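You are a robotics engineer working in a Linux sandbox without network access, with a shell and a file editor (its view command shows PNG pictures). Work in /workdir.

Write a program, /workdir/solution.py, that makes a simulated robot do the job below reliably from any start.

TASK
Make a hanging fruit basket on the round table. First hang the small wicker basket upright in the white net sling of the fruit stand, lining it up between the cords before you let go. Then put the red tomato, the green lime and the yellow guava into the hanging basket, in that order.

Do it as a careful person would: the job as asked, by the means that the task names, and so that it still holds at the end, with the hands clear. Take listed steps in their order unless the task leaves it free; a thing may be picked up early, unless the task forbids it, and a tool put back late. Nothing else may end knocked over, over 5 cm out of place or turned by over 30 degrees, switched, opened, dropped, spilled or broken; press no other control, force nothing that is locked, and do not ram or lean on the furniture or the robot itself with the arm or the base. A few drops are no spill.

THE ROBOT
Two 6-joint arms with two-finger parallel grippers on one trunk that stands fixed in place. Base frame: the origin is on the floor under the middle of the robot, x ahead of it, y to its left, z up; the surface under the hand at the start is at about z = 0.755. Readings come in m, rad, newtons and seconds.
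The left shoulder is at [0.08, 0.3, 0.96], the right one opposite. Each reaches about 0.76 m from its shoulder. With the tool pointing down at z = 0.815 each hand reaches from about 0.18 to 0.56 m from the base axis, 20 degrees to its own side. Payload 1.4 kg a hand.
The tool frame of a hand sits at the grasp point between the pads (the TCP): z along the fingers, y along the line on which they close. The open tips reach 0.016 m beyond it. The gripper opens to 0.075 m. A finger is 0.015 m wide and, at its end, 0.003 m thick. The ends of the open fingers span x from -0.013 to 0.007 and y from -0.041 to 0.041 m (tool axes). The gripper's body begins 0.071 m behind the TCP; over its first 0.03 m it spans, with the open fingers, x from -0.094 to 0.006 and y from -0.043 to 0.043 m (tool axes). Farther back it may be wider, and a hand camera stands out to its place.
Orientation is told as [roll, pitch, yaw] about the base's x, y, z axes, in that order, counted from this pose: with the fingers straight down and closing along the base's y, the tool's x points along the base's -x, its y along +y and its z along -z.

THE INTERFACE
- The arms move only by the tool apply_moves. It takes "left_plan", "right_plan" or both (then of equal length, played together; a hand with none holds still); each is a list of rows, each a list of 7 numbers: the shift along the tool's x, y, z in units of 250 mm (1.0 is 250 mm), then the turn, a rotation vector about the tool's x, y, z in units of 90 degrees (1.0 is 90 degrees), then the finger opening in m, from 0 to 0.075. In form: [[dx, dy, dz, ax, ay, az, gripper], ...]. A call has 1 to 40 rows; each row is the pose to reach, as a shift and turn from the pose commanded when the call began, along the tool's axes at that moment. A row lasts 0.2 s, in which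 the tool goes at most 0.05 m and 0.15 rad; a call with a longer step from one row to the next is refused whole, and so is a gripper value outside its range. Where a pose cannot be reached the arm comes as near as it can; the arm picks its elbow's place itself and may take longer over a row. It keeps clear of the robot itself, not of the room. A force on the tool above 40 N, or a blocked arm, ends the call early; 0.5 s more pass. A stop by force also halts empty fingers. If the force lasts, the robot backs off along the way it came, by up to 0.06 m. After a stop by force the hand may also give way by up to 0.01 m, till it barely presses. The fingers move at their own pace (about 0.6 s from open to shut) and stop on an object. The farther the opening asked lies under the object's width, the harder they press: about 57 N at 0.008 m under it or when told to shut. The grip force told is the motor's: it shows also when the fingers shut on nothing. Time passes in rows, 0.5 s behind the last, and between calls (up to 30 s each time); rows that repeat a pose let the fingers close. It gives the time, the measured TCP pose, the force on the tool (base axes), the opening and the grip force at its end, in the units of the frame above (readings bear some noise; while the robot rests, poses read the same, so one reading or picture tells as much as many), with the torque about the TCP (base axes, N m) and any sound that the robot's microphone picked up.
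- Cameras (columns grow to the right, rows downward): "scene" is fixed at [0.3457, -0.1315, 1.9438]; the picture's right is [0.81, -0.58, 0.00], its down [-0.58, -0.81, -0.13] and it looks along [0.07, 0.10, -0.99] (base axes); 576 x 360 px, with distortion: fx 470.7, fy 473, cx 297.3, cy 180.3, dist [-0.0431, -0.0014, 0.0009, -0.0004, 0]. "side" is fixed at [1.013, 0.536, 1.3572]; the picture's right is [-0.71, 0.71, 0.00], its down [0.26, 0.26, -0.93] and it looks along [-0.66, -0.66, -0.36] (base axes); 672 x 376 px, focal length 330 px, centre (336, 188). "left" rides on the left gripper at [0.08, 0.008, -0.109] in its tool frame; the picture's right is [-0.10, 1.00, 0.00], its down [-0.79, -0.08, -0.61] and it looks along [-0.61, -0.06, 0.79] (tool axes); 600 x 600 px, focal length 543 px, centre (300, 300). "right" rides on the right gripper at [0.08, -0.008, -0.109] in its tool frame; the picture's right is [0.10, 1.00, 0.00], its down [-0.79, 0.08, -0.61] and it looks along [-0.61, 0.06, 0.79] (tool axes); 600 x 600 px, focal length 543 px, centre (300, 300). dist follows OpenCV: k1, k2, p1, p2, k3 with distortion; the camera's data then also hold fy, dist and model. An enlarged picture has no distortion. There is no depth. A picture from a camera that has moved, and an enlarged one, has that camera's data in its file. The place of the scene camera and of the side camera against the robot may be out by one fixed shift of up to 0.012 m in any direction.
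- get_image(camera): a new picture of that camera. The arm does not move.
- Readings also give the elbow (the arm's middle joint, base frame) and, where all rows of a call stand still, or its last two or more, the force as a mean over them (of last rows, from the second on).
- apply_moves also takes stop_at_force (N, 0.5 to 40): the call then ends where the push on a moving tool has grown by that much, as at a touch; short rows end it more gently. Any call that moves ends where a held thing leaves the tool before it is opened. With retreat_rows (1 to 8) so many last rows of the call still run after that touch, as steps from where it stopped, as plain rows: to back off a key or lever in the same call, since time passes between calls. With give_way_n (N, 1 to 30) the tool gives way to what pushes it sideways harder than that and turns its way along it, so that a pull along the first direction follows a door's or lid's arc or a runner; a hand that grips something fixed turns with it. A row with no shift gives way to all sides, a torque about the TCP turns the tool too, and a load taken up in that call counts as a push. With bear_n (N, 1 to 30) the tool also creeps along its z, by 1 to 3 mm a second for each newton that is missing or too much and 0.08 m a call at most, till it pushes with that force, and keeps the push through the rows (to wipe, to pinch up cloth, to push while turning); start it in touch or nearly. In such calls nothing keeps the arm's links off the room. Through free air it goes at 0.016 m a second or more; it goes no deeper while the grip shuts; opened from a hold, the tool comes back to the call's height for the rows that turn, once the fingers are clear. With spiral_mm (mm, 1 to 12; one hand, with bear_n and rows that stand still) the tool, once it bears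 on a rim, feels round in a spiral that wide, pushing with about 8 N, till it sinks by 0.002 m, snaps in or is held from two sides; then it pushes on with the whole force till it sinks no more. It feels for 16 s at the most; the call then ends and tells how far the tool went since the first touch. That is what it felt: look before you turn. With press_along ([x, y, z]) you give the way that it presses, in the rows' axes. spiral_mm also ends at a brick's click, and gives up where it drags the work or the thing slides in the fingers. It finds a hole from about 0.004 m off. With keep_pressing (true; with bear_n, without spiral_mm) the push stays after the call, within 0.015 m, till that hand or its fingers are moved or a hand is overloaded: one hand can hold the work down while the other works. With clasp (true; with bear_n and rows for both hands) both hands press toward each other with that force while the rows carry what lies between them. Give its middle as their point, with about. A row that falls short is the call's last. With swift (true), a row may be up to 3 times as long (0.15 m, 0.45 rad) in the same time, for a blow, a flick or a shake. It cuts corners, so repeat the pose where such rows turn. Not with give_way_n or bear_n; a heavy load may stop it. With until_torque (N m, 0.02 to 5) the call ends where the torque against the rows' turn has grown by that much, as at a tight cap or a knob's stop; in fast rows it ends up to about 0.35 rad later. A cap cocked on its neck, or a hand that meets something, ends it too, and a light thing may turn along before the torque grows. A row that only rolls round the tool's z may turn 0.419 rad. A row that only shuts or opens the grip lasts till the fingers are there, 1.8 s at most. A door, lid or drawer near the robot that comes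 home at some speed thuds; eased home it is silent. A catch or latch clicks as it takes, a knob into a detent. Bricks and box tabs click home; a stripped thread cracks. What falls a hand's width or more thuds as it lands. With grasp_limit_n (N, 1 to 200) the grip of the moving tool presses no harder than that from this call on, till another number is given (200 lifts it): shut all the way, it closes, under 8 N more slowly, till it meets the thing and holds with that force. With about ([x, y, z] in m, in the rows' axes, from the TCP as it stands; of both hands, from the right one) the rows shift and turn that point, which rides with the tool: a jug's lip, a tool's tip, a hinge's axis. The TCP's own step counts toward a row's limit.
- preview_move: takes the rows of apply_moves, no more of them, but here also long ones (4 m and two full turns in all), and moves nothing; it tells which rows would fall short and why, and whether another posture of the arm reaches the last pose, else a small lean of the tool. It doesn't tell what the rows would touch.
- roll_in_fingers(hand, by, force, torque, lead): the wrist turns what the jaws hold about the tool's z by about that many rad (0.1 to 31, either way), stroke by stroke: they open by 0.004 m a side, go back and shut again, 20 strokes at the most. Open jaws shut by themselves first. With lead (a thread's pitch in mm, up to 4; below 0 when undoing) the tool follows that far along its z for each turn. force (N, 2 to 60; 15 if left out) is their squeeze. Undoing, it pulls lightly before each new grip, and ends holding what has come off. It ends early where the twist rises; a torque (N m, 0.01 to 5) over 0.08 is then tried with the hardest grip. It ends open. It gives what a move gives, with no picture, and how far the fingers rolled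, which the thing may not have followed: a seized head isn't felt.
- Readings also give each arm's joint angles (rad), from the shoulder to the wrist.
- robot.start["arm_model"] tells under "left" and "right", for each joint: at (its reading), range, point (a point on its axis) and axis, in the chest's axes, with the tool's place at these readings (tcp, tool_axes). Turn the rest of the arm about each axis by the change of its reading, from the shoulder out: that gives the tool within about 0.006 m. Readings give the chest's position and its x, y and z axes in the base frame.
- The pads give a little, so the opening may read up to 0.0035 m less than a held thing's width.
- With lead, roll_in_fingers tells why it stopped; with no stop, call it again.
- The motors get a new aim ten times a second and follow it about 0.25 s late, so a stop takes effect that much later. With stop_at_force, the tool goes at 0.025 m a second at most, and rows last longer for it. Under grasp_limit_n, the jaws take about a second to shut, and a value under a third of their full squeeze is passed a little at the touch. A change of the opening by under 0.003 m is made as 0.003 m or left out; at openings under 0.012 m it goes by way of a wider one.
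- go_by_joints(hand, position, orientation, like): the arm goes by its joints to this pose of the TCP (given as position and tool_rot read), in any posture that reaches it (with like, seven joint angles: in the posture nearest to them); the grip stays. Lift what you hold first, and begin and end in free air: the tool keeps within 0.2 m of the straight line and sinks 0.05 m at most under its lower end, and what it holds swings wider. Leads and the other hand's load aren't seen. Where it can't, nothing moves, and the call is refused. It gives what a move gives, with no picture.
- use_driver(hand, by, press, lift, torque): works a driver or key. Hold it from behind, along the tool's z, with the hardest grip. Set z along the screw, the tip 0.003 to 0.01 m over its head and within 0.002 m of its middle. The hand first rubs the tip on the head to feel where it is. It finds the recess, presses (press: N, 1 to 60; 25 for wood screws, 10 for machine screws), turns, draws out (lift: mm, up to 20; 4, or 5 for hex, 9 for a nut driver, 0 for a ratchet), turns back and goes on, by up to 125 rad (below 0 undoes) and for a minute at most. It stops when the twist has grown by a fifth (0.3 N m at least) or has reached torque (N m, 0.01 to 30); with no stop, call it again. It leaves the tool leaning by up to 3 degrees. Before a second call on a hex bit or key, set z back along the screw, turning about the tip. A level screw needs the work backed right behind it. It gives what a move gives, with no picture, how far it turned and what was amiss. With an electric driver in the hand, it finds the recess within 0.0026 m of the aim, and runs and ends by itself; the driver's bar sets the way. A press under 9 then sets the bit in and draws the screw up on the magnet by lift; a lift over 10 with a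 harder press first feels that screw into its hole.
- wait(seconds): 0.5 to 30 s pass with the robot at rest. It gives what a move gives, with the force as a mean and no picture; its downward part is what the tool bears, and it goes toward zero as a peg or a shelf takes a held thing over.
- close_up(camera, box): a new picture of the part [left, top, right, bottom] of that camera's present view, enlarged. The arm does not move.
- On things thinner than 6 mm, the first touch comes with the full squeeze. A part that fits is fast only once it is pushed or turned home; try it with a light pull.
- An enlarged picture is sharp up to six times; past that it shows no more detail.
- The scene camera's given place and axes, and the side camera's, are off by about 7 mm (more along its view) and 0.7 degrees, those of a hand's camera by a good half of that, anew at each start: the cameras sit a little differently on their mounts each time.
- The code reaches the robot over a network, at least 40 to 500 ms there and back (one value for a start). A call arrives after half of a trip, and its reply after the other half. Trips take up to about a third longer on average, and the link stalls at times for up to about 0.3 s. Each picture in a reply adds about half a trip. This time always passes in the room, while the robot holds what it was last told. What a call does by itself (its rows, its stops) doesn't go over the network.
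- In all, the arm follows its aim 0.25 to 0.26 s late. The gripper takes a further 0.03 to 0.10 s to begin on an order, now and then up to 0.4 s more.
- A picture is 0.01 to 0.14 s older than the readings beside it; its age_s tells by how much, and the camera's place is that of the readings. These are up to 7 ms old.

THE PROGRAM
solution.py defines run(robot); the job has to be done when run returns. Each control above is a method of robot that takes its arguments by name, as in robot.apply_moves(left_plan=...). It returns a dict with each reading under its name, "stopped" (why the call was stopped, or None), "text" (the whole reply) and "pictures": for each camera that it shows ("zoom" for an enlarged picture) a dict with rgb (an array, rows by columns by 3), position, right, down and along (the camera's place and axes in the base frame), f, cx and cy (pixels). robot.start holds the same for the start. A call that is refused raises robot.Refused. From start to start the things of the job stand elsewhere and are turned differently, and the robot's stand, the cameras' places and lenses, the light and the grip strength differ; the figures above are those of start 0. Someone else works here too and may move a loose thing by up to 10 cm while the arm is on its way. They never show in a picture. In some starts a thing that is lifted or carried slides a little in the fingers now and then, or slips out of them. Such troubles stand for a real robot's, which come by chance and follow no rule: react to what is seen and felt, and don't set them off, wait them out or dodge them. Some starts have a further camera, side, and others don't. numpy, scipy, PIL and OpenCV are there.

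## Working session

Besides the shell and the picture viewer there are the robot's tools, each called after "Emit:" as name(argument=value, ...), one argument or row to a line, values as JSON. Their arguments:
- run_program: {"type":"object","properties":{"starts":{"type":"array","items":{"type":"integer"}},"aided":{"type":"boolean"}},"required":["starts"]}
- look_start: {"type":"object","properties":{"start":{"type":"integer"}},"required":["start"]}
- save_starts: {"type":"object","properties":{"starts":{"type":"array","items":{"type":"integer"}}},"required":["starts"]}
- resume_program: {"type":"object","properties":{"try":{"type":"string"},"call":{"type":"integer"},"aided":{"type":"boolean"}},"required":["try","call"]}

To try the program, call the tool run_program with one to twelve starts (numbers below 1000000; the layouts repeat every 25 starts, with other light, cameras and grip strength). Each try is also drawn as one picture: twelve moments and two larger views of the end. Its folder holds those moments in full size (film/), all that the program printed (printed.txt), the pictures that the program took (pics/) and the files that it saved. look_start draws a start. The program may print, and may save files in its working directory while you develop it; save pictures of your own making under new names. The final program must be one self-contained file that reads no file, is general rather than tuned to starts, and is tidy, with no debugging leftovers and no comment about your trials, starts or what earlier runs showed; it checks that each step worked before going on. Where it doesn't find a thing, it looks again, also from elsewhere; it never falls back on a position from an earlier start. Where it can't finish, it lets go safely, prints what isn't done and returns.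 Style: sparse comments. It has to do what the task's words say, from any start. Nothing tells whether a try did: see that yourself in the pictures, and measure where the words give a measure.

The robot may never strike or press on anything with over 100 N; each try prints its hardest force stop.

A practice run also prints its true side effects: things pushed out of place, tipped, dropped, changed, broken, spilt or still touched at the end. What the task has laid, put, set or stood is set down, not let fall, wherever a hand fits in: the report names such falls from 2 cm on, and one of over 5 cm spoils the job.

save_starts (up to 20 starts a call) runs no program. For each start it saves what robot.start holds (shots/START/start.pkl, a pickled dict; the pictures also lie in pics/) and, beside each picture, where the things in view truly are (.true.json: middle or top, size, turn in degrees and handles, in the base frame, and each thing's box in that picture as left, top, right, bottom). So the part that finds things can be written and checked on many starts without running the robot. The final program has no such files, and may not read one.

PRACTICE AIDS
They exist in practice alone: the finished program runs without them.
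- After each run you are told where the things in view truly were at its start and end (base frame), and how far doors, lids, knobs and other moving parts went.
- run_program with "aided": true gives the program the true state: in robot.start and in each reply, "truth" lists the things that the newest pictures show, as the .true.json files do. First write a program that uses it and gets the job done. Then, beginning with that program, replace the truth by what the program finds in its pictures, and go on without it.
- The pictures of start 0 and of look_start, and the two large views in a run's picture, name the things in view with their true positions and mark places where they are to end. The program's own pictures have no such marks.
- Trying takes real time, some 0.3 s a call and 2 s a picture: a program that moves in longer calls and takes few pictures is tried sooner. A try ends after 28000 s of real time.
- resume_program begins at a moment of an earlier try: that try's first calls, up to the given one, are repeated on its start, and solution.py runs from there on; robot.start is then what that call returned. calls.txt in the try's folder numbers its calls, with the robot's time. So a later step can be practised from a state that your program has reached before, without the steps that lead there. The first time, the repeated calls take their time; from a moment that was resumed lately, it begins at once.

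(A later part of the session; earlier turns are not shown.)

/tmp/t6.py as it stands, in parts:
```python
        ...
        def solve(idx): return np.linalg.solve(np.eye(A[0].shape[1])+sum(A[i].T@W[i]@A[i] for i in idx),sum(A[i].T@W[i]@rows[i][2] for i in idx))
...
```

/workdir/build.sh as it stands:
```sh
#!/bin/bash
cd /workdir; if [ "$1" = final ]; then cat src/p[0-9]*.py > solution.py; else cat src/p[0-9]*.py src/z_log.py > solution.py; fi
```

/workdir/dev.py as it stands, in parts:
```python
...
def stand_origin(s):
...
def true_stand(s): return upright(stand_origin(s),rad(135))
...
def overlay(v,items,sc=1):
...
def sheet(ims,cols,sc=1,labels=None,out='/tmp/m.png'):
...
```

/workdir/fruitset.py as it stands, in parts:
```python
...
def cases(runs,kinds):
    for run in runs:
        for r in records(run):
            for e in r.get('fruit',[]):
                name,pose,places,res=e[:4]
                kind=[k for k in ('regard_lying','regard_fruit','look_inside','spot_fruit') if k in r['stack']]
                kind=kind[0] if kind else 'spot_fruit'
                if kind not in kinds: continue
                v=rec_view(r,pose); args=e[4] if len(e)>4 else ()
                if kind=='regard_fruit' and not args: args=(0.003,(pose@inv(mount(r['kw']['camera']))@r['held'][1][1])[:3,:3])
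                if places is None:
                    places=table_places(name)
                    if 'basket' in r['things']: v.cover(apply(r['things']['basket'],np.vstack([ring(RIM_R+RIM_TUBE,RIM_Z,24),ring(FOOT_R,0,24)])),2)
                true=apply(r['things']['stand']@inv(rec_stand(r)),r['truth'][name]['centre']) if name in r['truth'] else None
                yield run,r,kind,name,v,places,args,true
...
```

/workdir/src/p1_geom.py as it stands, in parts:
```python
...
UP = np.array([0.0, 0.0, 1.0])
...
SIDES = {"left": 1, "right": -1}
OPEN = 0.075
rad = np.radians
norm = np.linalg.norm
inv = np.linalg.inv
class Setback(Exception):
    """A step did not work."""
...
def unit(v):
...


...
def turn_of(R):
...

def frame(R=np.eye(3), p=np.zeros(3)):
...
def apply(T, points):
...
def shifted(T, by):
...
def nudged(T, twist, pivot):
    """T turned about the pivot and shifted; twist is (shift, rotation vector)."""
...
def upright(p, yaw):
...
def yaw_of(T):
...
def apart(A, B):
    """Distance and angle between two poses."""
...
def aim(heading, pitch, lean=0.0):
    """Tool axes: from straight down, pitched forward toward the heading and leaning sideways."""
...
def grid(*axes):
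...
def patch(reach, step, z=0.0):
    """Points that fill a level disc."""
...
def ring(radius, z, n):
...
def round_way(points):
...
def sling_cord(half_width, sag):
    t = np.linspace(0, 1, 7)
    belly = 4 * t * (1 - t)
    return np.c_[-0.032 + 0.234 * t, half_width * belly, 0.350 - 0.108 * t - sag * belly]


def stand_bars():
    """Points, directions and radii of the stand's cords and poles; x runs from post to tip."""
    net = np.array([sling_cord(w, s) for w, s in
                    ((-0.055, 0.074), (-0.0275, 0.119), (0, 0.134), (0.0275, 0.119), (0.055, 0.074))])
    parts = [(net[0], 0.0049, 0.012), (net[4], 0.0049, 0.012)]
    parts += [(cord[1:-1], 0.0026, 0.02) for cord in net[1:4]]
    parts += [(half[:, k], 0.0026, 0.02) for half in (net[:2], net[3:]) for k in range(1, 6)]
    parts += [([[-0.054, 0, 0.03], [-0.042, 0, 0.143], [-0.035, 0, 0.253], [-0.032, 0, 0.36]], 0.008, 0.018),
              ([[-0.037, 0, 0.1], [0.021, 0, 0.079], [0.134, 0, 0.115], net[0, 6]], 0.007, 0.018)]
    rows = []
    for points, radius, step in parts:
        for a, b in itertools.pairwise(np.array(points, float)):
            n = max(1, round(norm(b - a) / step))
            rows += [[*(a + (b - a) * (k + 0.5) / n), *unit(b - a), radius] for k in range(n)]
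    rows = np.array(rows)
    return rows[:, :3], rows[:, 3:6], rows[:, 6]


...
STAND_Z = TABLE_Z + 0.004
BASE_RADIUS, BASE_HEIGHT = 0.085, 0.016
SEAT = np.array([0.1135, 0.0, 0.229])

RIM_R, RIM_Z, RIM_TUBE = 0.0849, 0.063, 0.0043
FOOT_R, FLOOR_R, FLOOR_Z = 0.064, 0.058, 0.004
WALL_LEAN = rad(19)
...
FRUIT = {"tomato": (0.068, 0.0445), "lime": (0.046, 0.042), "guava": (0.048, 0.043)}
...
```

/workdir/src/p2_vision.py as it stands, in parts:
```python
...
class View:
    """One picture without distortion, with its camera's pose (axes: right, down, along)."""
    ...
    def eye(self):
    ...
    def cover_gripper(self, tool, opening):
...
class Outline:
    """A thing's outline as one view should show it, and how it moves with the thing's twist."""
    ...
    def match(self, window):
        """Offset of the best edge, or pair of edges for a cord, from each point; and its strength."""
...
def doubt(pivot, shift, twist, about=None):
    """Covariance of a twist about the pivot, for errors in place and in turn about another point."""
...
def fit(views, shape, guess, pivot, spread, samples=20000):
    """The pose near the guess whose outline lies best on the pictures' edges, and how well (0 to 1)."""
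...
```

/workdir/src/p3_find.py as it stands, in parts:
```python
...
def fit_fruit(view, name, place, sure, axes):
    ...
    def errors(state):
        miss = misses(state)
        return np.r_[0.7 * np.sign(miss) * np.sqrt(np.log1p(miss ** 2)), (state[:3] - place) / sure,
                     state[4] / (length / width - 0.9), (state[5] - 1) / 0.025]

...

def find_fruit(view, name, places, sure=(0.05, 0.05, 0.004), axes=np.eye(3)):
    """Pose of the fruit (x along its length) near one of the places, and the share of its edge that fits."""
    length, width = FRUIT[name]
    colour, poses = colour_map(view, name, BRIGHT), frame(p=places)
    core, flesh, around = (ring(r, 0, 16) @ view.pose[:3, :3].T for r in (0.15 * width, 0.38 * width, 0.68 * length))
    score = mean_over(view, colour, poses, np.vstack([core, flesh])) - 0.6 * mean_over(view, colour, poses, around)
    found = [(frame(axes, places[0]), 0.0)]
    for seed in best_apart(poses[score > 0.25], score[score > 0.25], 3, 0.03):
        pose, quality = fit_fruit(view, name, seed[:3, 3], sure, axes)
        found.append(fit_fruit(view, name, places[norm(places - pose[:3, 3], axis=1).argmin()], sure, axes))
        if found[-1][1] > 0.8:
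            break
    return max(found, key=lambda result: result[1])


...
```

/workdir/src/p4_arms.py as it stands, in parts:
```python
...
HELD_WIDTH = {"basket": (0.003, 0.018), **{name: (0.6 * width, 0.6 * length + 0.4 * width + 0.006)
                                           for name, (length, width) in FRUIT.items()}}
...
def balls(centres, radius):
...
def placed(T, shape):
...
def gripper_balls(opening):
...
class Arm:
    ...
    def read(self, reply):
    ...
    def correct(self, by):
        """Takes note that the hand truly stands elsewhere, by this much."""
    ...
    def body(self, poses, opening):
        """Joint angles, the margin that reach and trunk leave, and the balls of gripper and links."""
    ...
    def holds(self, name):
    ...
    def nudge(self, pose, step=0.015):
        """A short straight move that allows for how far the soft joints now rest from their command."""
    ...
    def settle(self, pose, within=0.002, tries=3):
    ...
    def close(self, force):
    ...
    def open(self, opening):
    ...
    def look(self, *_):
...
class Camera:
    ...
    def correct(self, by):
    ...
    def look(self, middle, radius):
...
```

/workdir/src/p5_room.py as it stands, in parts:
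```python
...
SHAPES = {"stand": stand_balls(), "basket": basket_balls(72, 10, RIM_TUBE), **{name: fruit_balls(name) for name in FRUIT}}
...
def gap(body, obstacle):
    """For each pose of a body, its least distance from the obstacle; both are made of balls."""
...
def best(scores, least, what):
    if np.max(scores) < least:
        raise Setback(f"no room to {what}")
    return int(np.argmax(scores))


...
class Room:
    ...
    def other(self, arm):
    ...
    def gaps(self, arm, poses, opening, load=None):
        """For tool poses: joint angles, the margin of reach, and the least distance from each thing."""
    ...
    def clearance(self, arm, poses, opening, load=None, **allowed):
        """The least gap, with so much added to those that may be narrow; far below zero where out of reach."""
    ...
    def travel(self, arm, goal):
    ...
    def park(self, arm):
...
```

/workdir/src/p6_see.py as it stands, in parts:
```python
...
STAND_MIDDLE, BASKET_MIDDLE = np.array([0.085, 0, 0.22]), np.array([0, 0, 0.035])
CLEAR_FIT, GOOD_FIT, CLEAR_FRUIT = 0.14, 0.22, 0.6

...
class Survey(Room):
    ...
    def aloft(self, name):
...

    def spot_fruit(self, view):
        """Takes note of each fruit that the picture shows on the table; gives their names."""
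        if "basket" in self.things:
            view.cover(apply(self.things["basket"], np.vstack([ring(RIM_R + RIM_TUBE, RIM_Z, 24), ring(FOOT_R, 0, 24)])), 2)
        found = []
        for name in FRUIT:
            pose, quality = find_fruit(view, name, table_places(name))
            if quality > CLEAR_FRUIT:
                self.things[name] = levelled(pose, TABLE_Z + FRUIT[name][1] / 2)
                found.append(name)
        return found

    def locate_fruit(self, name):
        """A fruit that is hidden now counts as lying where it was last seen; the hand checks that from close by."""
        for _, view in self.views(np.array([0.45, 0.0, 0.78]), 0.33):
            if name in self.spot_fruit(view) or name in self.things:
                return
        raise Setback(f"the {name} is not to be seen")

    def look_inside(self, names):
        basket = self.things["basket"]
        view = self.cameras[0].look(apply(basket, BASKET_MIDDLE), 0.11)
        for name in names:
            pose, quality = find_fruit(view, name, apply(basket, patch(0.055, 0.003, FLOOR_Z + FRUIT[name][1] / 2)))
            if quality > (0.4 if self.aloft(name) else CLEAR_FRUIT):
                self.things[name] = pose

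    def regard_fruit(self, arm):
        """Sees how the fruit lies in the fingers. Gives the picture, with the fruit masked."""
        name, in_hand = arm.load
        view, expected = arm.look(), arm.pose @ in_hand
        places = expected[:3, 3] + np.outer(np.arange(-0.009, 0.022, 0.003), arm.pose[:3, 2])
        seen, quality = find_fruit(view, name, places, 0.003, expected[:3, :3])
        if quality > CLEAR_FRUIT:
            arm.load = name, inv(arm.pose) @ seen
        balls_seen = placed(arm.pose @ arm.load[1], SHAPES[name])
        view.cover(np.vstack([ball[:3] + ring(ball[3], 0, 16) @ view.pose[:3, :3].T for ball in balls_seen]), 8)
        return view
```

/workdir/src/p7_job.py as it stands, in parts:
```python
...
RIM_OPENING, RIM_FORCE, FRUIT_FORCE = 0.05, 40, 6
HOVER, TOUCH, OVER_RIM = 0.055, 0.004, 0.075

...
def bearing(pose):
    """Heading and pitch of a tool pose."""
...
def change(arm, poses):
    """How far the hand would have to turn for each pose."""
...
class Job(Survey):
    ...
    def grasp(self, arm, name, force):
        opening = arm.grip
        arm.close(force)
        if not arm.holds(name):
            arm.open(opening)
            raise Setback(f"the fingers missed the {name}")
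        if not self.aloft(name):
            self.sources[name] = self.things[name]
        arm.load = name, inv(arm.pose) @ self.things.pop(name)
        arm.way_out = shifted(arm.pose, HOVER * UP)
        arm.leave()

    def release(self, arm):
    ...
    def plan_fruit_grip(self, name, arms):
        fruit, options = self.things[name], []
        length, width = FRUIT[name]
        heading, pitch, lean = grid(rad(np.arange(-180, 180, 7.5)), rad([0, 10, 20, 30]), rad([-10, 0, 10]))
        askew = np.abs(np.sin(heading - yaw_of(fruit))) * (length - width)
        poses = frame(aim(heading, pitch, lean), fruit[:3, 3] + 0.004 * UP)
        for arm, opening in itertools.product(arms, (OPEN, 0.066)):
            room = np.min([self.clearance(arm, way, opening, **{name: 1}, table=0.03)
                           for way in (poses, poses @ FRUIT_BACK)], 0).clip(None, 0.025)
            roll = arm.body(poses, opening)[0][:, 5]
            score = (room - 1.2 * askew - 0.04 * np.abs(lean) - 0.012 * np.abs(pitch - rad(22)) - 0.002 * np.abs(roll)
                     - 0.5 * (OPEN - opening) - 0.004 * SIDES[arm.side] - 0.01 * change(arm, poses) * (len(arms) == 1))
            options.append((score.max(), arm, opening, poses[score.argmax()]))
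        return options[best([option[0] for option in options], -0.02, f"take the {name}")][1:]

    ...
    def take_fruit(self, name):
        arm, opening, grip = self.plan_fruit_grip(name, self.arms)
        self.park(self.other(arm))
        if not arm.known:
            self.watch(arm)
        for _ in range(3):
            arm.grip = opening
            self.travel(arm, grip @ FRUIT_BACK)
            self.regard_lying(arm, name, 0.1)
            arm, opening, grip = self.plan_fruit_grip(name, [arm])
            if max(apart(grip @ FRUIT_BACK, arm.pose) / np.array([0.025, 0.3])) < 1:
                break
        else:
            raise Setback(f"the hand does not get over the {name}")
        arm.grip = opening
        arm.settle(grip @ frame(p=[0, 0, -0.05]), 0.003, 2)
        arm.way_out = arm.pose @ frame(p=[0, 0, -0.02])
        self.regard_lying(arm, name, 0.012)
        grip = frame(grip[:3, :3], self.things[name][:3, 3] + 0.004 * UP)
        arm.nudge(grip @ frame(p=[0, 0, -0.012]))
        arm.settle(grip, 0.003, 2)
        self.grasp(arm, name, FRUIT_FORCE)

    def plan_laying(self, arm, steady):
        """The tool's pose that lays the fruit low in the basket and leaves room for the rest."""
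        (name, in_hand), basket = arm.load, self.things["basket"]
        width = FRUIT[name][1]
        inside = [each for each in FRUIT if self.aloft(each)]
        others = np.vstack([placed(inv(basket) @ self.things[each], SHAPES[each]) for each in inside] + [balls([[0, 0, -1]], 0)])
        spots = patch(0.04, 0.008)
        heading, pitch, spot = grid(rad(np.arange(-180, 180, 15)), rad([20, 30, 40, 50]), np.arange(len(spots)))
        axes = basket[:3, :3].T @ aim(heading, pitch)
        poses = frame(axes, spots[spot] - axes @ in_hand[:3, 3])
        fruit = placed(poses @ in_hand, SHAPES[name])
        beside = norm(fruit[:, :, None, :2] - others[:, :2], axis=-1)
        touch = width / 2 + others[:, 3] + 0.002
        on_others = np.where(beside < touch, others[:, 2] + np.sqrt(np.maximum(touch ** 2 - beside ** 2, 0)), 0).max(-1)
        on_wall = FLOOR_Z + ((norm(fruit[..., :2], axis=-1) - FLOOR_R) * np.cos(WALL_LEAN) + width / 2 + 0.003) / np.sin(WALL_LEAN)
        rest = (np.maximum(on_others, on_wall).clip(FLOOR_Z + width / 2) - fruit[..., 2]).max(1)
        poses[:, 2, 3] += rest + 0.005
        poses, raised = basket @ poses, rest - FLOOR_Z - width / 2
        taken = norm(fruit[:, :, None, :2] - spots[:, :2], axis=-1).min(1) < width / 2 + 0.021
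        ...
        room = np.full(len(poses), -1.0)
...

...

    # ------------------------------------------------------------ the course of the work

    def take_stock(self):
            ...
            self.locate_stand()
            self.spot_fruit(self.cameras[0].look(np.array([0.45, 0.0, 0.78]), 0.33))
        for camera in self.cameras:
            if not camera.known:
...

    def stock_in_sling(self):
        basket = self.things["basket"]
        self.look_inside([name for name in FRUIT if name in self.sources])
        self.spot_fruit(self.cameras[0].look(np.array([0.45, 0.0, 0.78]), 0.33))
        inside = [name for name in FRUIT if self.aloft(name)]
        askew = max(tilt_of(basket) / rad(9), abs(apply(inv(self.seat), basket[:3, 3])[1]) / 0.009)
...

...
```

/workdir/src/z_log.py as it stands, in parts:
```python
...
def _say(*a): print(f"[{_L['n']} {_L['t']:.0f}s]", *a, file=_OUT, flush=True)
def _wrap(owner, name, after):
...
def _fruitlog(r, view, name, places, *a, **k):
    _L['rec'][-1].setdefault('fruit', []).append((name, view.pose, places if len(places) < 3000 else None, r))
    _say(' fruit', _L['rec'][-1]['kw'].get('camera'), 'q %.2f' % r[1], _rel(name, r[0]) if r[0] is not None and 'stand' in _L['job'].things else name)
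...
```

```bash
cd /workdir && cat > fit5.py <<'EOF'
exec(open('dev.py').read())
names='uA uB zA zB w0 s0 w1 s1 s2 r0 r1 p0 p1 p2 p3 rp0 rp1 rp2 a0u a0z a1u a1z a2u a2z a3u a3z ra0 ra1 ra2 bu br bh'.split()
P0=np.array([-.032,.202,.350,.242,.055,.074,.0275,.119,.134,.0049,.0026,-.054,-.042,-.035,-.032,.008,.008,.008,-.037,.1,.021,.079,.134,.115,.202,.242,.007,.007,.007,0,.085,.016])
def bars(P):
    d=dict(zip(names,P)); t=np.linspace(0,1,7); b=4*t*(1-t)
    cord=lambda w,s: np.c_[d['uA']+(d['uB']-d['uA'])*t,w*b,d['zA']+(d['zB']-d['zA'])*t-s*b]
    net=np.array([cord(-d['w0'],d['s0']),cord(-d['w1'],d['s1']),cord(0,d['s2']),cord(d['w1'],d['s1']),cord(d['w0'],d['s0'])])
    parts=[(net[0],d['r0'],4),(net[4],d['r0'],4)]+[(c[1:-1],d['r1'],2) for c in net[1:4]]+[(h[:,k],d['r1'],2) for h in (net[:2],net[3:]) for k in range(1,6)]
    post=np.array([[d['p0'],0,.03],[d['p1'],0,.143],[d['p2'],0,.253],[d['p3'],0,.35]]); arm=np.array([[d[f'a{k}u'],0,d[f'a{k}z']] for k in range(4)])
    parts+=[(post[k:k+2],d[f'rp{k}'],6) for k in range(3)]+[(arm[k:k+2],d[f'ra{k}'],n) for k,n in enumerate((3,6,7))]
    rows=[]
    for pts,r,n in parts:
        for a,b_ in itertools.pairwise(pts): rows+=[[*(a+(b_-a)*(k+.5)/n),*unit(b_-a),r] for k in range(n)]
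    base=ring(d['br'],d['bh'],28); rows=np.vstack([rows,np.c_[base+[d['bu'],0,0],round_way(base),np.zeros(28)]])
    return rows[:,:3],rows[:,3:6],rows[:,6]
if not os.path.exists('/tmp/views5.pkl'):
    views=[]
    for run in glob.glob('runs/014_*'):
        out,things=pickle.load(open(run+'/cal.pkl','rb'))
        for side,kind,pic,reading,cmd,mnt,T in out:
            if kind=='basket': continue
            v=View(pic); v.cover_gripper(reading,.075); S=things['stand']; pivot=apply(S,STAND_MIDDLE)
            seen,q=fit([v],stand_outline,S,pivot,doubt(pivot,.005,.05,reading[:3,3]))
            print(run,side,kind,'%.2f'%q)
            v._edges={}
            if q>.2: views.append((v,S,seen,reading[:3,3],kind,run,side))
    pickle.dump([(a.__dict__,*b) for a,*b in views],open('/tmp/views5.pkl','wb'))
views=[]
for d,*b in pickle.load(open('/tmp/views5.pkl','rb')):
    v=View.__new__(View); v.__dict__=d; views.append([v,*b])
P=P0.copy(); n=len(P)
for it in range(10):
    H=np.eye(n)/.004**2; g=(P0-P)/.004**2; keep=[]; res=[]
    for v,S,seen,tcp,*_ in views:
        sh=lambda e,P=P: bars(P); o=Outline(v,sh,seen,tcp)
        w=5 if it<4 else 3
        # each side of a bar on its own
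        J=[];R=[];W=[]
        dP=[Outline(v,lambda e,k=k: bars(P+1e-5*np.eye(n)[k]),seen,tcp) for k in range(n)]
        dc=np.stack([((x.pixels-o.pixels)*o.across).sum(1)/1e-5 for x in dP],1); dh=np.stack([(x.half-o.half)/1e-5 for x in dP],1)
        pix,half=o.pixels.copy(),o.half.copy()
        for s in (1,-1):
            o.pixels=pix+s*half[:,None]*o.across; o.half=half*0
            off,st=o.match(w); J.append(np.c_[dc+s*dh,o.slope]); R.append(off); W.append(.4*st**2/(1+(off/(w/3))**2)**2)
        J,R,W=np.vstack(J),np.concatenate(R),np.concatenate(W)
        res.append((W*R**2).sum()/W.sum())
        D=seen@inv(S); cur=np.r_[apply(D,tcp)-tcp,turn_of(D[:3,:3])]; K=np.diag(1/np.array([.004]*3+[.05]*3)**2)
        A=(J.T*W)@J; b=(J.T*W)@R; Ai=inv(A[n:,n:]+K); bv=b[n:]-K@cur
        H+=A[:n,:n]-A[:n,n:]@Ai@A[n:,:n]; g+=b[:n]-A[:n,n:]@Ai@bv; keep.append((Ai,bv,A[n:,:n],cur))
    dp=np.linalg.solve(H,g); P=P+dp
    for x,(Ai,bv,C,cur) in zip(views,keep): x[2]=nudged(x[2],Ai@(bv-C@dp),x[3])
    cur=np.array([k[3] for k in keep]); print(it,np.sqrt(np.mean(res)).round(3),'tcp err',cur[:,:3].mean(0)*1e3,cur[:,:3].std(0)*1e3)
print({k:round(float(a)*1e3,1) for k,a in zip(names,P)})
print({k:round(float(a)*1e3,1) for k,a in zip(names,P-P0)})
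for x,c in zip(views,cur): 
    if x[4]=='stand': print(x[5][-3:],x[6],(c[:3]*1e3).round(1),np.degrees(c[3:]).round(1))
sel=[x for x in views if x[4]=='stand'][:30:7]+[x for x in views if x[4]=='low'][:20:7]
sheet([overlay(x[0],[(lambda e: bars(P),x[2],(0,255,255))])[:420] for x in sel[:6]],3,.75)
pickle.dump(P,open('/tmp/P5.pkl','wb'))
EOF
time python fit5.py | grep -v "^runs"
```

```text
0 0.811 tcp err [ 1.2258 -2.8836 -0.9993] [2.7515 4.2117 4.3118]
1 0.795 tcp err [-0.7631 -1.1381  0.0257] [2.768  4.1594 4.2075]
2 0.788 tcp err [-0.7988 -1.1402  0.0315] [2.8342 4.2052 4.2142]
3 0.782 tcp err [-0.8214 -1.1789  0.0353] [2.8797 4.2596 4.2295]
4 0.521 tcp err [-0.8457 -1.2101  0.0418] [2.9076 4.3079 4.2485]
5 0.519 tcp err [-0.8375 -1.2066  0.043 ] [2.8331 4.2443 4.1823]
6 0.518 tcp err [-0.8316 -1.2009  0.0461] [2.7767 4.2009 4.137 ]
7 0.516 tcp err [-0.8269 -1.1945  0.0482] [2.7327 4.1648 4.1022]
8 0.514 tcp err [-0.8256 -1.1912  0.0491] [2.7    4.132  4.0781]
9 0.512 tcp err [-0.8245 -1.1842  0.0496] [2.6762 4.1014 4.058 ]
{'uA': -35.8, 'uB': 198.9, 'zA': 350.6, 'zB': 241.1, 'w0': 55.1, 's0': 74.8, 'w1': 27.8, 's1': 119.5, 's2': 134.5, 'r0': 4.9, 'r1': 2.7, 'p0': -56.1, 'p1': -44.6, 'p2': -36.9, 'p3': -34.4, 'rp0': 7.9, 'rp1': 7.9, 'rp2': 8.1, 'a0u': -37.9, 'a0z': 96.7, 'a1u': 21.4, 'a1z': 79.4, 'a2u': 130.7, 'a2z': 114.5, 'a3u': 199.6, 'a3z': 243.2, 'ra0': 7.0, 'ra1': 6.8, 'ra2': 7.1, 'bu': -0.9, 'br': 83.8, 'bh': 16.5}
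{'uA': -3.8, 'uB': -3.1, 'zA': 0.6, 'zB': -0.9, 'w0': 0.1, 's0': 0.8, 'w1': 0.3, 's1': 0.5, 's2': 0.5, 'r0': 0.0, 'r1': 0.1, 'p0': -2.1, 'p1': -2.6, 'p2': -1.9, 'p3': -2.4, 'rp0': -0.1, 'rp1': -0.1, 'rp2': 0.1, 'a0u': -0.9, 'a0z': -3.3, 'a1u': 0.4, 'a1z': 0.4, 'a2u': -3.3, 'a2z': -0.5, 'a3u': -2.4, 'a3z': 1.2, 'ra0': 0.0, 'ra1': -0.2, 'ra2': 0.1, 'bu': -0.9, 'br': -1.2, 'bh': 0.5}
t18 right [-2.4 -7.5 -6.5] [-1.4  3.7 -1.4]
t18 right [ 1.6 -2.3 -1.8] [-3.3  3.4 -3.5]
t18 right [-0.8 -1.5 -5.1] [-3.1  4.6 -3.4]
t18 right [-1.1 -0.8 -1.3] [-1.1  4.9 -2.4]
t18 right [ 0.9 -1.6 -2.5] [-4.2  3.4 -3.7]
t18 left [-5.4 -0.2  1.4] [-5.4 -1.5  0.9]
t18 left [-2.2 -1.8  4.7] [-4.8 -0.1 -0.7]
t18 left [-4.   0.9  6.1] [-4.4 -1.4  0.7]
t18 left [-2.9 -1.6  6.9] [-5.4 -1.   0.8]
t18 left [-5.1 -0.5  0.5] [-5.5 -2.2  0.4]
rt0 right [-1.4  5.3  6.5] [ 1.8 -2.4 -0.7]
rt0 right [-3.9  7.   4.6] [ 3.8 -2.9 -1.5]
rt0 right [1.3 5.2 3.6] [ 3.1 -3.7 -1.1]
rt0 right [-0.   3.8  6.5] [ 1.4 -2.3 -1.1]
rt0 right [-1.2  4.5  2.8] [ 0.3 -1.6 -1.2]
rt0 left [-3.  -4.6  0.8] [-1.   0.  -1.7]
rt0 left [-4.8  0.4 -3.3] [-1.7 -0.9 -0.9]
rt0 left [-2.5 -1.6 -5.3] [-2.   0.7 -1.3]
rt0 left [-5.4  0.1 -1.5] [-1.  -0.7 -1. ]
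rt0 left [-4.1 -3.9 -2.8] [-1.9 -0.7 -1.3]
rt7 right [-4.8 -3.5 -3.9] [-3.3  4.5 -2.8]
rt7 right [ 1.1 -2.1 -1.9] [-3.9  3.8 -3.7]
rt7 right [ 2.2 -5.3 -0.7] [-4.5  3.  -2.9]
rt7 right [-2.9 -5.  -4.1] [-3.4  3.6 -2.5]
rt7 right [ 0.4 -7.5 -3.2] [-3.7  3.2 -2.7]
rt7 left [4.1 1.1 3.6] [-2.5  0.2  1. ]
rt7 left [-0.  -3.6  1.8] [-0.4  1.6  1.8]
rt7 left [ 2.2 -1.2  6.1] [-2.   0.3  1.5]
rt7 left [-0.2 -2.8  2.8] [-0.7  1.6  1.8]
rt7 left [ 3.5 -2.3 -2.5] [-2.6 -1.   1.7]
real	1m1.236s
user	1m15.595s
sys	0m2.023s
```

View /tmp/m.png

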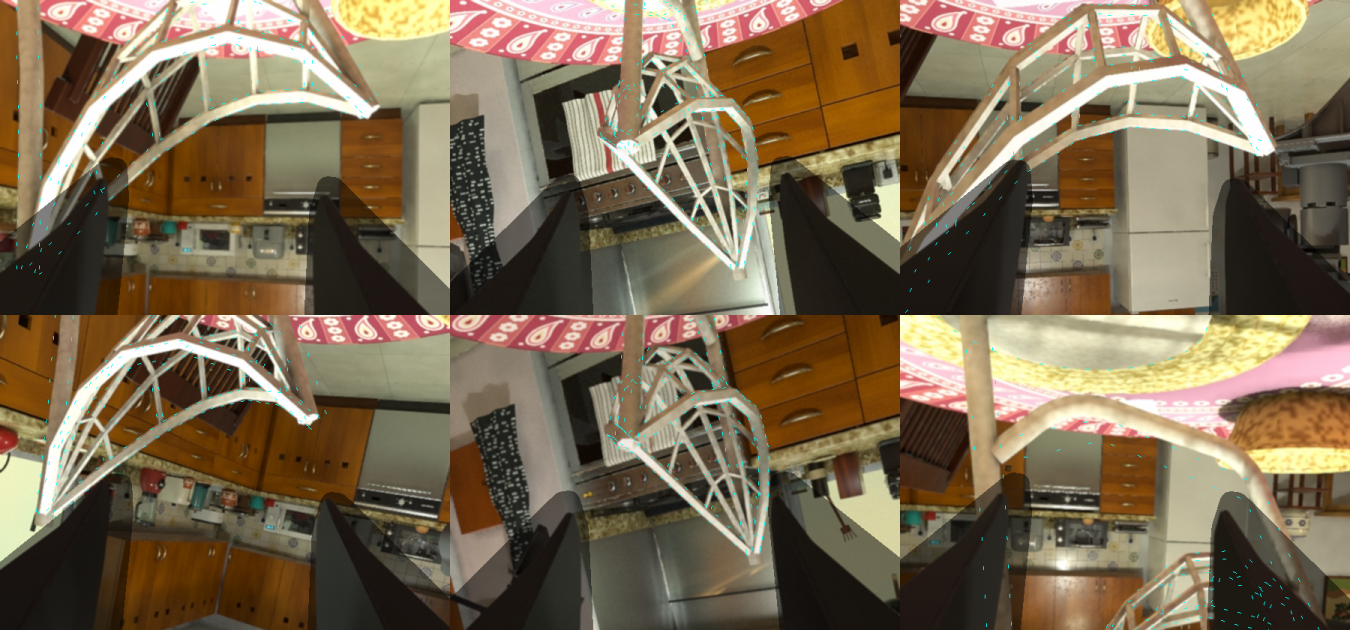

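```bash
cd /workdir && python - <<'EOF'
def sub(path, old, new):
    s=open(path).read(); assert s.count(old)==1,(path,old,s.count(old)); open(path,'w').write(s.replace(old,new))
def between(path,a,b,new):
    s=open(path).read(); i=s.index(a); j=s.index(b,i); open(path,'w').write(s[:i]+new+s[j:])
p='src/p1_geom.py'
sub(p,"np.c_[-0.032 + 0.234 * t, half_width * belly, 0.350 - 0.108 * t - sag * belly]","np.c_[-0.0358 + 0.2347 * t, half_width * belly, 0.3506 - 0.1095 * t - sag * belly]")
sub(p,"((-0.055, 0.074), (-0.0275, 0.119), (0, 0.134), (0.0275, 0.119), (0.055, 0.074))","((-0.055, 0.0748), (-0.0278, 0.1195), (0, 0.1345), (0.0278, 0.1195), (0.055, 0.0748))")
sub(p,"[[-0.054, 0, 0.03], [-0.042, 0, 0.143], [-0.035, 0, 0.253], [-0.032, 0, 0.36]]","[[-0.0561, 0, 0.03], [-0.0446, 0, 0.143], [-0.0369, 0, 0.253], [-0.0341, 0, 0.36]]")
sub(p,"[[-0.037, 0, 0.1], [0.021, 0, 0.079], [0.134, 0, 0.115], net[0, 6]]","[[-0.0379, 0, 0.0967], [0.0214, 0, 0.0794], [0.1307, 0, 0.1145], net[0, 6]]")
sub(p,"BASE_RADIUS, BASE_HEIGHT = 0.085, 0.016","BASE_RADIUS, BASE_HEIGHT = 0.084, 0.0165")
sub(p,"SEAT = np.array([0.1135, 0.0, 0.229])","SEAT = np.array([0.112, 0.0, 0.2315])")

p='src/p3_find.py'
sub(p,'''(state[:3] - place) / sure,
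''','''(state[:4] - [*place, 0]) / sure,
''')
sub(p,"sure=(0.05, 0.05, 0.004), axes","sure=(0.05, 0.05, 0.004, 99), axes")

p='src/p6_see.py'
sub(p,"0.14, 0.22, 0.6","0.14, 0.22, 0.72")
sub(p,'''find_fruit(view, name, places, 0.003, expected[:3, :3])
        if quality > CLEAR_FRUIT:''','''find_fruit(view, name, places, (0.003, 0.003, 0.003, 0.15), expected[:3, :3])
        if quality > 0.6:''')
sub(p,'''    def spot_fruit(self, view):
        """Takes note of each fruit that the picture shows on the table; gives their names."""''','''    def spot_fruit(self, view, names):
        """Takes note of those fruits that the picture shows on the table, and gives their names."""''')
sub(p,'''        found = []
        for name in FRUIT:''','''        found = []
        for name in names:''')
sub(p,'''        """A fruit that is hidden now counts as lying where it was last seen; the hand checks that from close by."""
''','')
sub(p,"if name in self.spot_fruit(view) or name in self.things:","if self.spot_fruit(view, [name]):")
between(p,"    def look_inside","    def regard_fruit",'''    def look_inside(self, names):
        """Takes note of those fruits that show in the hanging basket, and gives their names."""
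        basket, found = self.things["basket"], []
        view = self.cameras[0].look(apply(basket, BASKET_MIDDLE), 0.11)
        for name in names:
            pose, quality = find_fruit(view, name, apply(basket, patch(0.055, 0.003, FLOOR_Z + FRUIT[name][1] / 2)))
            if quality > (0.5 if self.aloft(name) else CLEAR_FRUIT):
                self.things[name] = pose
                found.append(name)
        return found

''')

p='src/p7_job.py'
sub(p,"HOVER, TOUCH, OVER_RIM = 0.055, 0.004, 0.075","HOVER, TOUCH, OVER_RIM, OVER_MIDDLE = 0.055, 0.003, 0.075, 0.006")
sub(p,"fruit[:3, 3] + 0.004 * UP","fruit[:3, 3] + OVER_MIDDLE * UP")
sub(p,"self.things[name][:3, 3] + 0.004 * UP","self.things[name][:3, 3] + OVER_MIDDLE * UP")
sub(p,'''        arm.close(force)
        if not arm.holds(name):''','''        arm.close(force)
        if arm.opening > HELD_WIDTH[name][1]:  # the tips may rest on something
            arm.nudge(shifted(arm.pose, 0.005 * UP))
            arm.close(force)
        if not arm.holds(name):''')
between(p,"    def plan_laying","    # ------------------------------------------------------------ the course",'''    def before_basket(self, poses):
        """Poses with the same axes from which the hand's camera has the whole rim in view."""
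        ahead = unit(poses[..., :3, :3] @ [-0.08, 0, 0.109] * [1, 1, 0])
        return frame(poses[..., :3, :3], apply(self.things["basket"], RIM_Z * UP) + 0.055 * UP - 0.085 * ahead)

    def laying_options(self, arm, spots):
        """Tool poses, in the basket's frame, that hold the fruit over each spot; and the spot's number."""
        basket, in_hand = self.things["basket"], arm.load[1]
        axes = aim(*grid(rad(np.arange(-180, 180, 15)), rad([30, 40, 50]), rad([-15, 0, 15])))
        axes = axes[self.clearance(arm, self.before_basket(frame(axes)), arm.opening, arm.load) > 0.016]
        which, spot = grid(np.arange(len(axes)), np.arange(len(spots)))
        axes = basket[:3, :3].T @ axes[which]
        return frame(axes, spots[spot] - axes @ in_hand[:3, 3]), spot

    def plan_laying(self, arm, steady):
        """The tool's pose that lays the fruit low in the basket and leaves room for the rest."""
        (name, in_hand), basket = arm.load, self.things["basket"]
        radius, inside = FRUIT[name][1] / 2, list(filter(self.aloft, FRUIT))
        others = np.vstack([placed(inv(basket) @ self.things[each], SHAPES[each]) for each in inside] + [balls([[1, 0, 0]], 0)])
        spots = patch(0.04, 0.008, FLOOR_Z + radius)
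        poses, spot = self.laying_options(arm, spots)
        fruit = placed(poses @ in_hand, SHAPES[name])
        beside, touch = norm(fruit[:, :, None, :2] - others[:, :2], axis=-1), radius + others[:, 3] + 0.002
        on_others = np.where(beside < touch, others[:, 2] + np.sqrt(np.maximum(touch ** 2 - beside ** 2, 0)), 0).max(-1)
        on_wall = FLOOR_Z + ((norm(fruit[..., :2], axis=-1) - FLOOR_R) * np.cos(WALL_LEAN) + radius + 0.003) / np.sin(WALL_LEAN)
        raised = (np.maximum(on_others, on_wall).clip(FLOOR_Z + radius) - fruit[..., 2]).max(1)
        poses = basket @ shifted(poses, np.outer(raised + 0.005, UP))
        allowed = {"basket": 0.012, "stand": 0.004, **{each: 0.018 for each in inside}}
        room = self.clearance(arm, poses, arm.opening + 0.012, **allowed).clip(None, 0.022)
        score = np.minimum(room, 0.015 + arm.body(shifted(poses, OVER_RIM * UP), OPEN)[1]) - 0.6 * raised
        to_come, easy = len(FRUIT) - len(inside) - 1, spots[np.unique(spot[(room > 0.016) & (raised < 0.03)]), :2]
        if to_come and len(easy):
            free = np.minimum(norm(fruit[:, :, None, :2] - easy, axis=-1).min(1), norm(others[:, None, :2] - easy, axis=-1).min(0))
            between = norm(easy[:, None] - easy, axis=-1) + (to_come == 1)
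            spare = np.max([np.minimum(np.minimum(free, between[k]), free[:, [k]]).max(1) for k in range(len(easy))], 0)
            score += 0.7 * spare.clip(None, 0.054) - 0.038
        return poses[best(score - steady * change(arm, poses), -0.03, f"lay the {name} in the basket")]

    def lay_fruit(self, arm):
        self.park(self.other(arm))
        self.travel(arm, self.before_basket(self.plan_laying(arm, 0)))
        basket = self.things["basket"]
        rim, view = apply(basket, RIM_Z * UP), self.regard_fruit(arm)
        seen, quality = fit([view], basket_outline, basket, rim, doubt(rim, 0.009, [0.03, 0.03, 0.01]), 80000)
        if quality < CLEAR_FIT:
            raise Setback("the basket is not to be seen in the sling")
        arm.correct(frame(p=rim - apply(seen, RIM_Z * UP)))
        for _ in range(3):
            goal, in_hand = self.plan_laying(arm, 0.006), arm.load[1]
            self.travel(arm, shifted(goal, OVER_RIM * UP))
            arm.settle(shifted(goal, OVER_RIM * UP), 0.003)
            self.regard_fruit(arm)
            if apart(in_hand, arm.load[1])[0] < 0.005:
                break
        arm.way_out = arm.pose
        arm.settle(shifted(goal, 0.025 * UP), 0.002, 2)
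        arm.nudge(shifted(goal, 0.008 * UP), 0.008)
        arm.nudge(goal, 0.005)
        self.release(arm)
        self.last_arm = arm

''')
sub(p,'''            self.spot_fruit(self.cameras[0].look(np.array([0.45, 0.0, 0.78]), 0.33))
        for camera''','''            self.spot_fruit(self.cameras[0].look(np.array([0.45, 0.0, 0.78]), 0.33), FRUIT)
        for camera''')
sub(p,'''        self.look_inside([name for name in FRUIT if name in self.sources])
        self.spot_fruit(self.cameras[0].look(np.array([0.45, 0.0, 0.78]), 0.33))
''','''        shown = self.look_inside([name for name in FRUIT if name in self.sources])
        if len(shown) < len(FRUIT):
            self.spot_fruit(self.cameras[0].look(np.array([0.45, 0.0, 0.78]), 0.33), [name for name in FRUIT if name not in shown])
''')
p='src/p5_room.py'
sub(p,"    if np.max(scores) < least:","    if np.max(scores, initial=-np.inf) < least:")
p='src/z_log.py'
sub(p,"places if len(places) < 3000 else None, r))","places if len(places) < 3000 else None, r, a))")
open(p,'a').write('''_wrap(Job, 'plan_laying', lambda r, s, arm, steady: _say('plan', apply(inv(s.things['stand']), (r @ arm.load[1])[:3, 3]) * 1e3, 'head %.0f pitch %.0f lean %.0f' % (*np.degrees(bearing(r)), np.degrees(np.arcsin(r[2, 1]))), {k: round(float(v[0]) * 1e3) for k, v in s.gaps(arm, r[None], arm.opening + .012)[2].items() if v[0] < .03}))
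''')
EOF
sed -i 's/args=(0.003,/args=((.003,.003,.003,.15),/' fruitset.py
cat > /tmp/t5.py <<'EOF'
exec(open('dev.py').read())
class R:
    start=pickle.load(open('shots/0/start.pkl','rb'))
for s in (0,4,7,18,8):
  R.start=pickle.load(open(f'shots/{s}/start.pkl','rb'))
  for side in (1,0):
    j=Job(R); j.things['stand']=true_stand(s); j.things['basket']=j.seat; arm=j.arms[side]
    for a in j.arms: a.reading=frame(aim(0.0, rad(35)), [0.36, 0.37 * SIDES[a.side], 1.02])
    for n in FRUIT:
        arm.opening=FRUIT[n][1]; arm.load=n,inv(frame(aim(0.,rad(20)),[0,0,.006])); t=time.time()
        try: r=j.plan_laying(arm,0)
        except Setback as e: print(e); continue
        f=r@arm.load[1]; d=apply(inv(j.seat),f[:3,3])
        print(s,arm.side,n,(d*1e3).round(),'head %.0f pitch %.0f lean %.0f' % (*np.degrees(bearing(r)), np.degrees(np.arcsin(r[2, 1]))), {k: round(float(v[0]) * 1e3) for k, v in j.gaps(arm, r[None], arm.opening + .012)[2].items() if v[0] < .03},'%.1fs'%(time.time()-t))
        j.things[n]=upright(apply(j.seat,[*d[:2],.026]),yaw_of(f))
EOF
python /tmp/t5.py
```

```text
0 right tomato [-16.  16.  35.] head 15 pitch 42 lean -15 {'stand': 29, 'basket': 11} 0.9s
0 right lime [  8. -32.  31.] head 75 pitch 52 lean -15 {'stand': 26, 'basket': 6, 'tomato': 16} 0.8s
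0 right guava [40.  8. 41.] head -0 pitch 33 lean 15 {'basket': 5, 'tomato': 0, 'lime': 24} 0.8s
0 left tomato [  8. -24.  37.] head -45 pitch 52 lean 15 {'basket': 4} 0.3s
0 left lime [24. 24. 31.] head -45 pitch 50 lean 0 {'basket': -2, 'tomato': -5} 0.2s
0 left guava [40. -8. 68.] head -60 pitch 52 lean 15 {'basket': 7, 'tomato': 19, 'lime': 8} 0.2s
4 right tomato [ 16. -16.  35.] head 0 pitch 42 lean 15 {'basket': 10} 0.8s
4 right lime [-32.   8.  31.] head 45 pitch 42 lean -15 {'stand': 26, 'basket': 2, 'tomato': -5} 0.7s
4 right guava [ 8. 32. 48.] head 30 pitch 40 lean -0 {'basket': 8, 'tomato': 6, 'lime': 5} 0.6s
no room to lay the tomato in the basket
4 left lime [32. 16. 31.] head -60 pitch 52 lean 15 {'stand': 25, 'basket': -4} 0.0s
4 left guava [ 24. -32.  33.] head -15 pitch 52 lean -15 {'basket': -4, 'lime': 8} 0.0s
7 right tomato [-16.  16.  35.] head 15 pitch 42 lean -15 {'stand': 29, 'basket': 11} 0.9s
7 right lime [  8. -32.  31.] head 75 pitch 42 lean -15 {'stand': 25, 'basket': 7, 'tomato': 20} 0.9s
7 right guava [40.  8. 41.] head -0 pitch 33 lean 15 {'basket': 5, 'tomato': 0, 'lime': 24} 0.9s
7 left tomato [-32.  -8.  37.] head -15 pitch 52 lean -15 {'stand': 29, 'basket': 10} 0.6s
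7 left lime [32. -8. 31.] head -45 pitch 42 lean 15 {'stand': 29, 'basket': 1, 'tomato': 21} 0.5s
7 left guava [ 0. 40. 33.] head -60 pitch 52 lean -15 {'basket': -3, 'tomato': -10, 'lime': 0} 0.5s
18 right tomato [-24.   0.  37.] head 30 pitch 52 lean -15 {'basket': 10} 0.6s
18 right lime [32.  0. 31.] head 15 pitch 42 lean 15 {'stand': 27, 'basket': 2, 'tomato': -3} 0.5s
18 right guava [ 8. 32. 58.] head 45 pitch 50 lean -0 {'basket': 10, 'tomato': 4, 'lime': 12} 0.4s
18 left tomato [ 8. 32. 40.] head -30 pitch 52 lean -15 {'basket': 2} 0.2s
18 left lime [ 32. -16.  31.] head -30 pitch 50 lean 0 {'basket': -2, 'tomato': -3} 0.2s
18 left guava [-16. -24.  32.] head -15 pitch 52 lean -15 {'stand': 25, 'basket': -1, 'tomato': 10, 'lime': 6} 0.2s
8 right tomato [-16.  16.  35.] head 15 pitch 42 lean -15 {'stand': 29, 'basket': 11} 0.9s
8 right lime [  8. -32.  31.] head 75 pitch 52 lean -15 {'stand': 26, 'basket': 6, 'tomato': 16} 0.8s
8 right guava [40.  8. 41.] head -0 pitch 33 lean 15 {'basket': 5, 'tomato': 0, 'lime': 24} 0.8s
8 left tomato [  8. -24.  37.] head -45 pitch 52 lean 15 {'basket': 4} 0.3s
8 left lime [24. 24. 31.] head -45 pitch 50 lean 0 {'basket': -2, 'tomato': -5} 0.2s
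8 left guava [40. -8. 68.] head -60 pitch 52 lean 15 {'basket': 7, 'tomato': 19, 'lime': 8} 0.2s
```

```bash
cd /workdir && cat > /tmp/t6.py <<'EOF'
exec(open('dev.py').read())
class R: pass
np.set_printoptions(precision=0)
for s in (0,4,18):
    R.start=pickle.load(open(f'shots/{s}/start.pkl','rb')); print('layout',s,stand_origin(s)*1e3)
    j=Job(R); j.things['stand']=true_stand(s); j.things['basket']=j.seat; arm=j.arms[1]
    for a in j.arms: a.reading=frame(aim(0.0, rad(35)), [0.36, 0.37 * SIDES[a.side], 1.02])
    H,Pp,L=grid(rad(np.arange(-180,180,10)),rad(np.arange(20,61,5)),rad([-24,-12,0,12,24]))
    for extra in (0,.01):
        print('extra',extra)
        for v in (-.032,-.016,0,.016,.032):
            row=''
            for u in (-.032,-.016,0,.016,.032):
                P=frame(aim(H,Pp,L),apply(j.seat,[u,v,.026+.005+.006+extra]))
                ok=(arm.body(P,.05)[1]>.004)&(arm.body(shifted(P,.07*UP),.05)[1]>.004)
                g=j.gaps(arm,P[ok],.042+.009)[2]; room=np.minimum(g['basket'],g['stand']-.008); k=room.argmax()
                body=arm.body(P[ok][k],.051)[2]; o=placed(j.seat,SHAPES['basket']); part=np.argmin([gap(b[None],o) for b in body])
                row+=' | %3.0f h%3.0f p%2.0f l%3.0f b%2d'%(room[k]*1e3,*np.degrees([H[ok][k],Pp[ok][k],L[ok][k]]),part)
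            print(row)
print(gripper_balls(.051)[58:]*1e3)
EOF
python /tmp/t6.py; python - <<'EOF'
import os; os.chdir('/workdir'); exec(open('dev.py').read())
print(np.array([stand_origin(s)[:2] for s in range(25)]).round(3).tolist())
EOF
```

```text
layout 0 [ 587. -163.  759.]
extra 0
 |  -1 h-10 p45 l 24 b27 |   6 h  0 p45 l 24 b 3 |   8 h 50 p45 l-12 b 3 |   6 h 90 p45 l-24 b27 |  -1 h100 p45 l-24 b 3
 |   6 h-30 p45 l 24 b27 |  15 h  0 p45 l  0 b 3 |  18 h 50 p45 l  0 b45 |  12 h 60 p50 l 12 b 1 |   4 h-30 p25 l 24 b45
 |   6 h-10 p55 l-24 b25 |  16 h  0 p45 l-12 b21 |  16 h 30 p40 l  0 b45 |  15 h 40 p40 l 12 b45 |   6 h  0 p25 l 24 b45
 |   3 h 60 p30 l-24 b25 |  12 h 30 p35 l-12 b25 |  12 h 40 p35 l  0 b41 |   7 h 60 p45 l 12 b17 |   5 h 10 p30 l 12 b45
 |  -1 h 90 p50 l-24 b 9 |   4 h 40 p30 l-12 b37 |   3 h 10 p35 l-12 b21 |   2 h 20 p35 l  0 b17 |  -1 h 20 p30 l 12 b41
extra 0.01
 |   2 h  0 p50 l  0 b 3 |  10 h  0 p50 l 24 b 1 |  13 h 60 p45 l-24 b11 |  10 h 90 p50 l-24 b25 |   1 h100 p45 l-24 b 3
 |  10 h-30 p45 l 24 b27 |  19 h  0 p50 l  0 b 3 |  23 h 50 p45 l  0 b27 |  16 h 60 p55 l 12 b 1 |   7 h-20 p30 l 24 b 1
 |  11 h-50 p50 l 24 b45 |  19 h 10 p45 l-12 b25 |  23 h 30 p40 l  0 b41 |  17 h 50 p45 l 12 b45 |   9 h 10 p35 l 24 b45
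 |   7 h 60 p30 l-24 b25 |  16 h 40 p35 l-12 b21 |  15 h 40 p40 l  0 b41 |  12 h  0 p40 l  0 b41 |   8 h 10 p35 l 12 b41
 |   2 h 60 p25 l-24 b21 |   8 h 40 p35 l-12 b33 |   9 h 40 p35 l  0 b37 |   7 h 20 p35 l  0 b13 |   4 h 20 p30 l 12 b41
layout 4 [ 622. -198.  759.]
extra 0
 |  -1 h-10 p45 l 24 b27 |   6 h  0 p45 l 24 b 3 |   8 h 50 p45 l-12 b 3 |   6 h 90 p45 l-24 b27 |  -1 h 30 p45 l  0 b13
 |   6 h-30 p45 l 24 b27 |  14 h-10 p45 l 12 b45 |  18 h 40 p45 l  0 b21 |  12 h 60 p55 l 12 b 1 |   3 h-20 p35 l 24 b45
 |   6 h-10 p55 l-24 b25 |  16 h 10 p45 l-12 b25 |  12 h  0 p45 l  0 b21 |  12 h 40 p45 l 12 b45 |   5 h 10 p35 l 24 b45
 |   3 h 60 p30 l-24 b25 |  10 h 20 p40 l-12 b37 |   9 h 40 p40 l  0 b41 |   6 h  0 p40 l  0 b41 |   2 h 20 p35 l 12 b13
 |  -1 h 90 p50 l-24 b 9 |   3 h 20 p35 l-24 b21 |   2 h  0 p40 l-12 b37 |   2 h 20 p35 l  0 b17 |  -1 h  0 p50 l-24 b 9
extra 0.01
 |   1 h 20 p50 l-24 b54 |  10 h  0 p50 l 24 b 1 |  13 h 60 p45 l-24 b11 |  10 h 90 p50 l-24 b25 |  -1 h-30 p50 l 24 b 1
 |  10 h-30 p45 l 24 b27 |  19 h  0 p50 l  0 b 3 |  21 h 30 p45 l  0 b 3 |  15 h 40 p50 l 24 b 1 |   7 h-20 p35 l 24 b45
 |  11 h-50 p50 l 24 b45 |  19 h 10 p45 l-12 b25 |  20 h  0 p45 l  0 b21 |  16 h 40 p45 l 12 b45 |   9 h 10 p35 l 24 b45
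 |   6 h 50 p40 l-24 b25 |  14 h 20 p40 l-12 b25 |  13 h 30 p40 l  0 b41 |  12 h  0 p40 l  0 b41 |   8 h 10 p35 l 12 b41
 |   2 h 50 p30 l-24 b25 |   7 h 40 p40 l-12 b17 |   8 h 10 p40 l-12 b21 |   5 h 20 p40 l  0 b13 |   0 h 20 p35 l 12 b41
layout 18 [ 622. -127.  759.]
extra 0
 |  -1 h 50 p55 l-12 b29 |   6 h  0 p45 l 24 b 3 |   8 h 60 p45 l-24 b15 |   3 h 40 p60 l 24 b 1 |  -1 h 40 p55 l 12 b 5
 |   3 h 10 p60 l-24 b68 |  13 h 20 p50 l-12 b69 |  15 h 40 p50 l  0 b21 |  11 h 50 p55 l 12 b 1 |   2 h-10 p40 l 24 b 1
 |   4 h 70 p40 l-24 b25 |  14 h 40 p45 l-12 b21 |   8 h 10 p50 l  0 b21 |  10 h 50 p50 l 12 b64 |   4 h 20 p40 l 24 b 1
 |   3 h 50 p40 l-24 b25 |   8 h 20 p45 l-12 b41 |   6 h 50 p45 l  0 b21 |   2 h 40 p45 l 12 b45 |  -0 h  0 p45 l 12 b41
 |  -1 h 90 p50 l-24 b 9 |   0 h 30 p40 l-12 b37 |  -0 h 30 p40 l  0 b41 |  -0 h 30 p40 l  0 b13 |  -1 h  0 p50 l 24 b33
extra 0.01
 |   1 h-10 p50 l 24 b27 |  10 h  0 p50 l 24 b 1 |  11 h 60 p50 l-24 b69 |   9 h 80 p50 l-24 b 3 |  -1 h-10 p55 l 24 b 9
 |   7 h-20 p50 l 24 b27 |  16 h 30 p50 l-12 b25 |  19 h 30 p50 l  0 b21 |  15 h 50 p55 l 12 b 1 |   6 h-10 p45 l 24 b45
 |   8 h  0 p60 l-24 b25 |  17 h 20 p50 l-12 b21 |  15 h 10 p50 l  0 b21 |  13 h 40 p50 l 12 b45 |   8 h 20 p45 l 24 b45
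 |   6 h 50 p40 l-24 b25 |  11 h 30 p45 l-12 b21 |  11 h 40 p45 l  0 b41 |   7 h 10 p45 l  0 b17 |   4 h 20 p45 l 12 b45
 |   0 h 40 p40 l-24 b25 |   5 h 30 p45 l-12 b33 |   6 h 40 p45 l  0 b37 |   4 h 20 p45 l  0 b13 |   0 h 10 p55 l 24 b36
[[ -32.  -50.  -43.    1.]
 [ -40.  -55.  -58.    1.]
 [ -74.  -25.  -80.   27.]
 [ -74.   25.  -80.   27.]
 [ -44.  -25.  -80.   27.]
 [ -44.   25.  -80.   27.]
 [ -14.  -25.  -80.   27.]
 [ -14.   25.  -80.   27.]
 [ -44.    0. -125.   33.]
 [  90.    0. -127.   20.]
 [  15.    0. -130.   15.]
 [  50.    0. -130.   15.]]
[[0.587, -0.163], [0.622, -0.127], [0.622, -0.127], [0.622, -0.127], [0.622, -0.198], [0.587, -0.163], [0.587, -0.092], [0.551, -0.127], [0.587, -0.163], [0.622, -0.127], [0.587, -0.092], [0.658, -0.163], [0.587, -0.163], [0.622, -0.127], [0.622, -0.127], [0.622, -0.127], [0.622, -0.127], [0.622, -0.057], [0.622, -0.127], [0.622, -0.057], [0.622, -0.198], [0.622, -0.127], [0.658, -0.092], [0.622, -0.127], [0.622, -0.127]]
```

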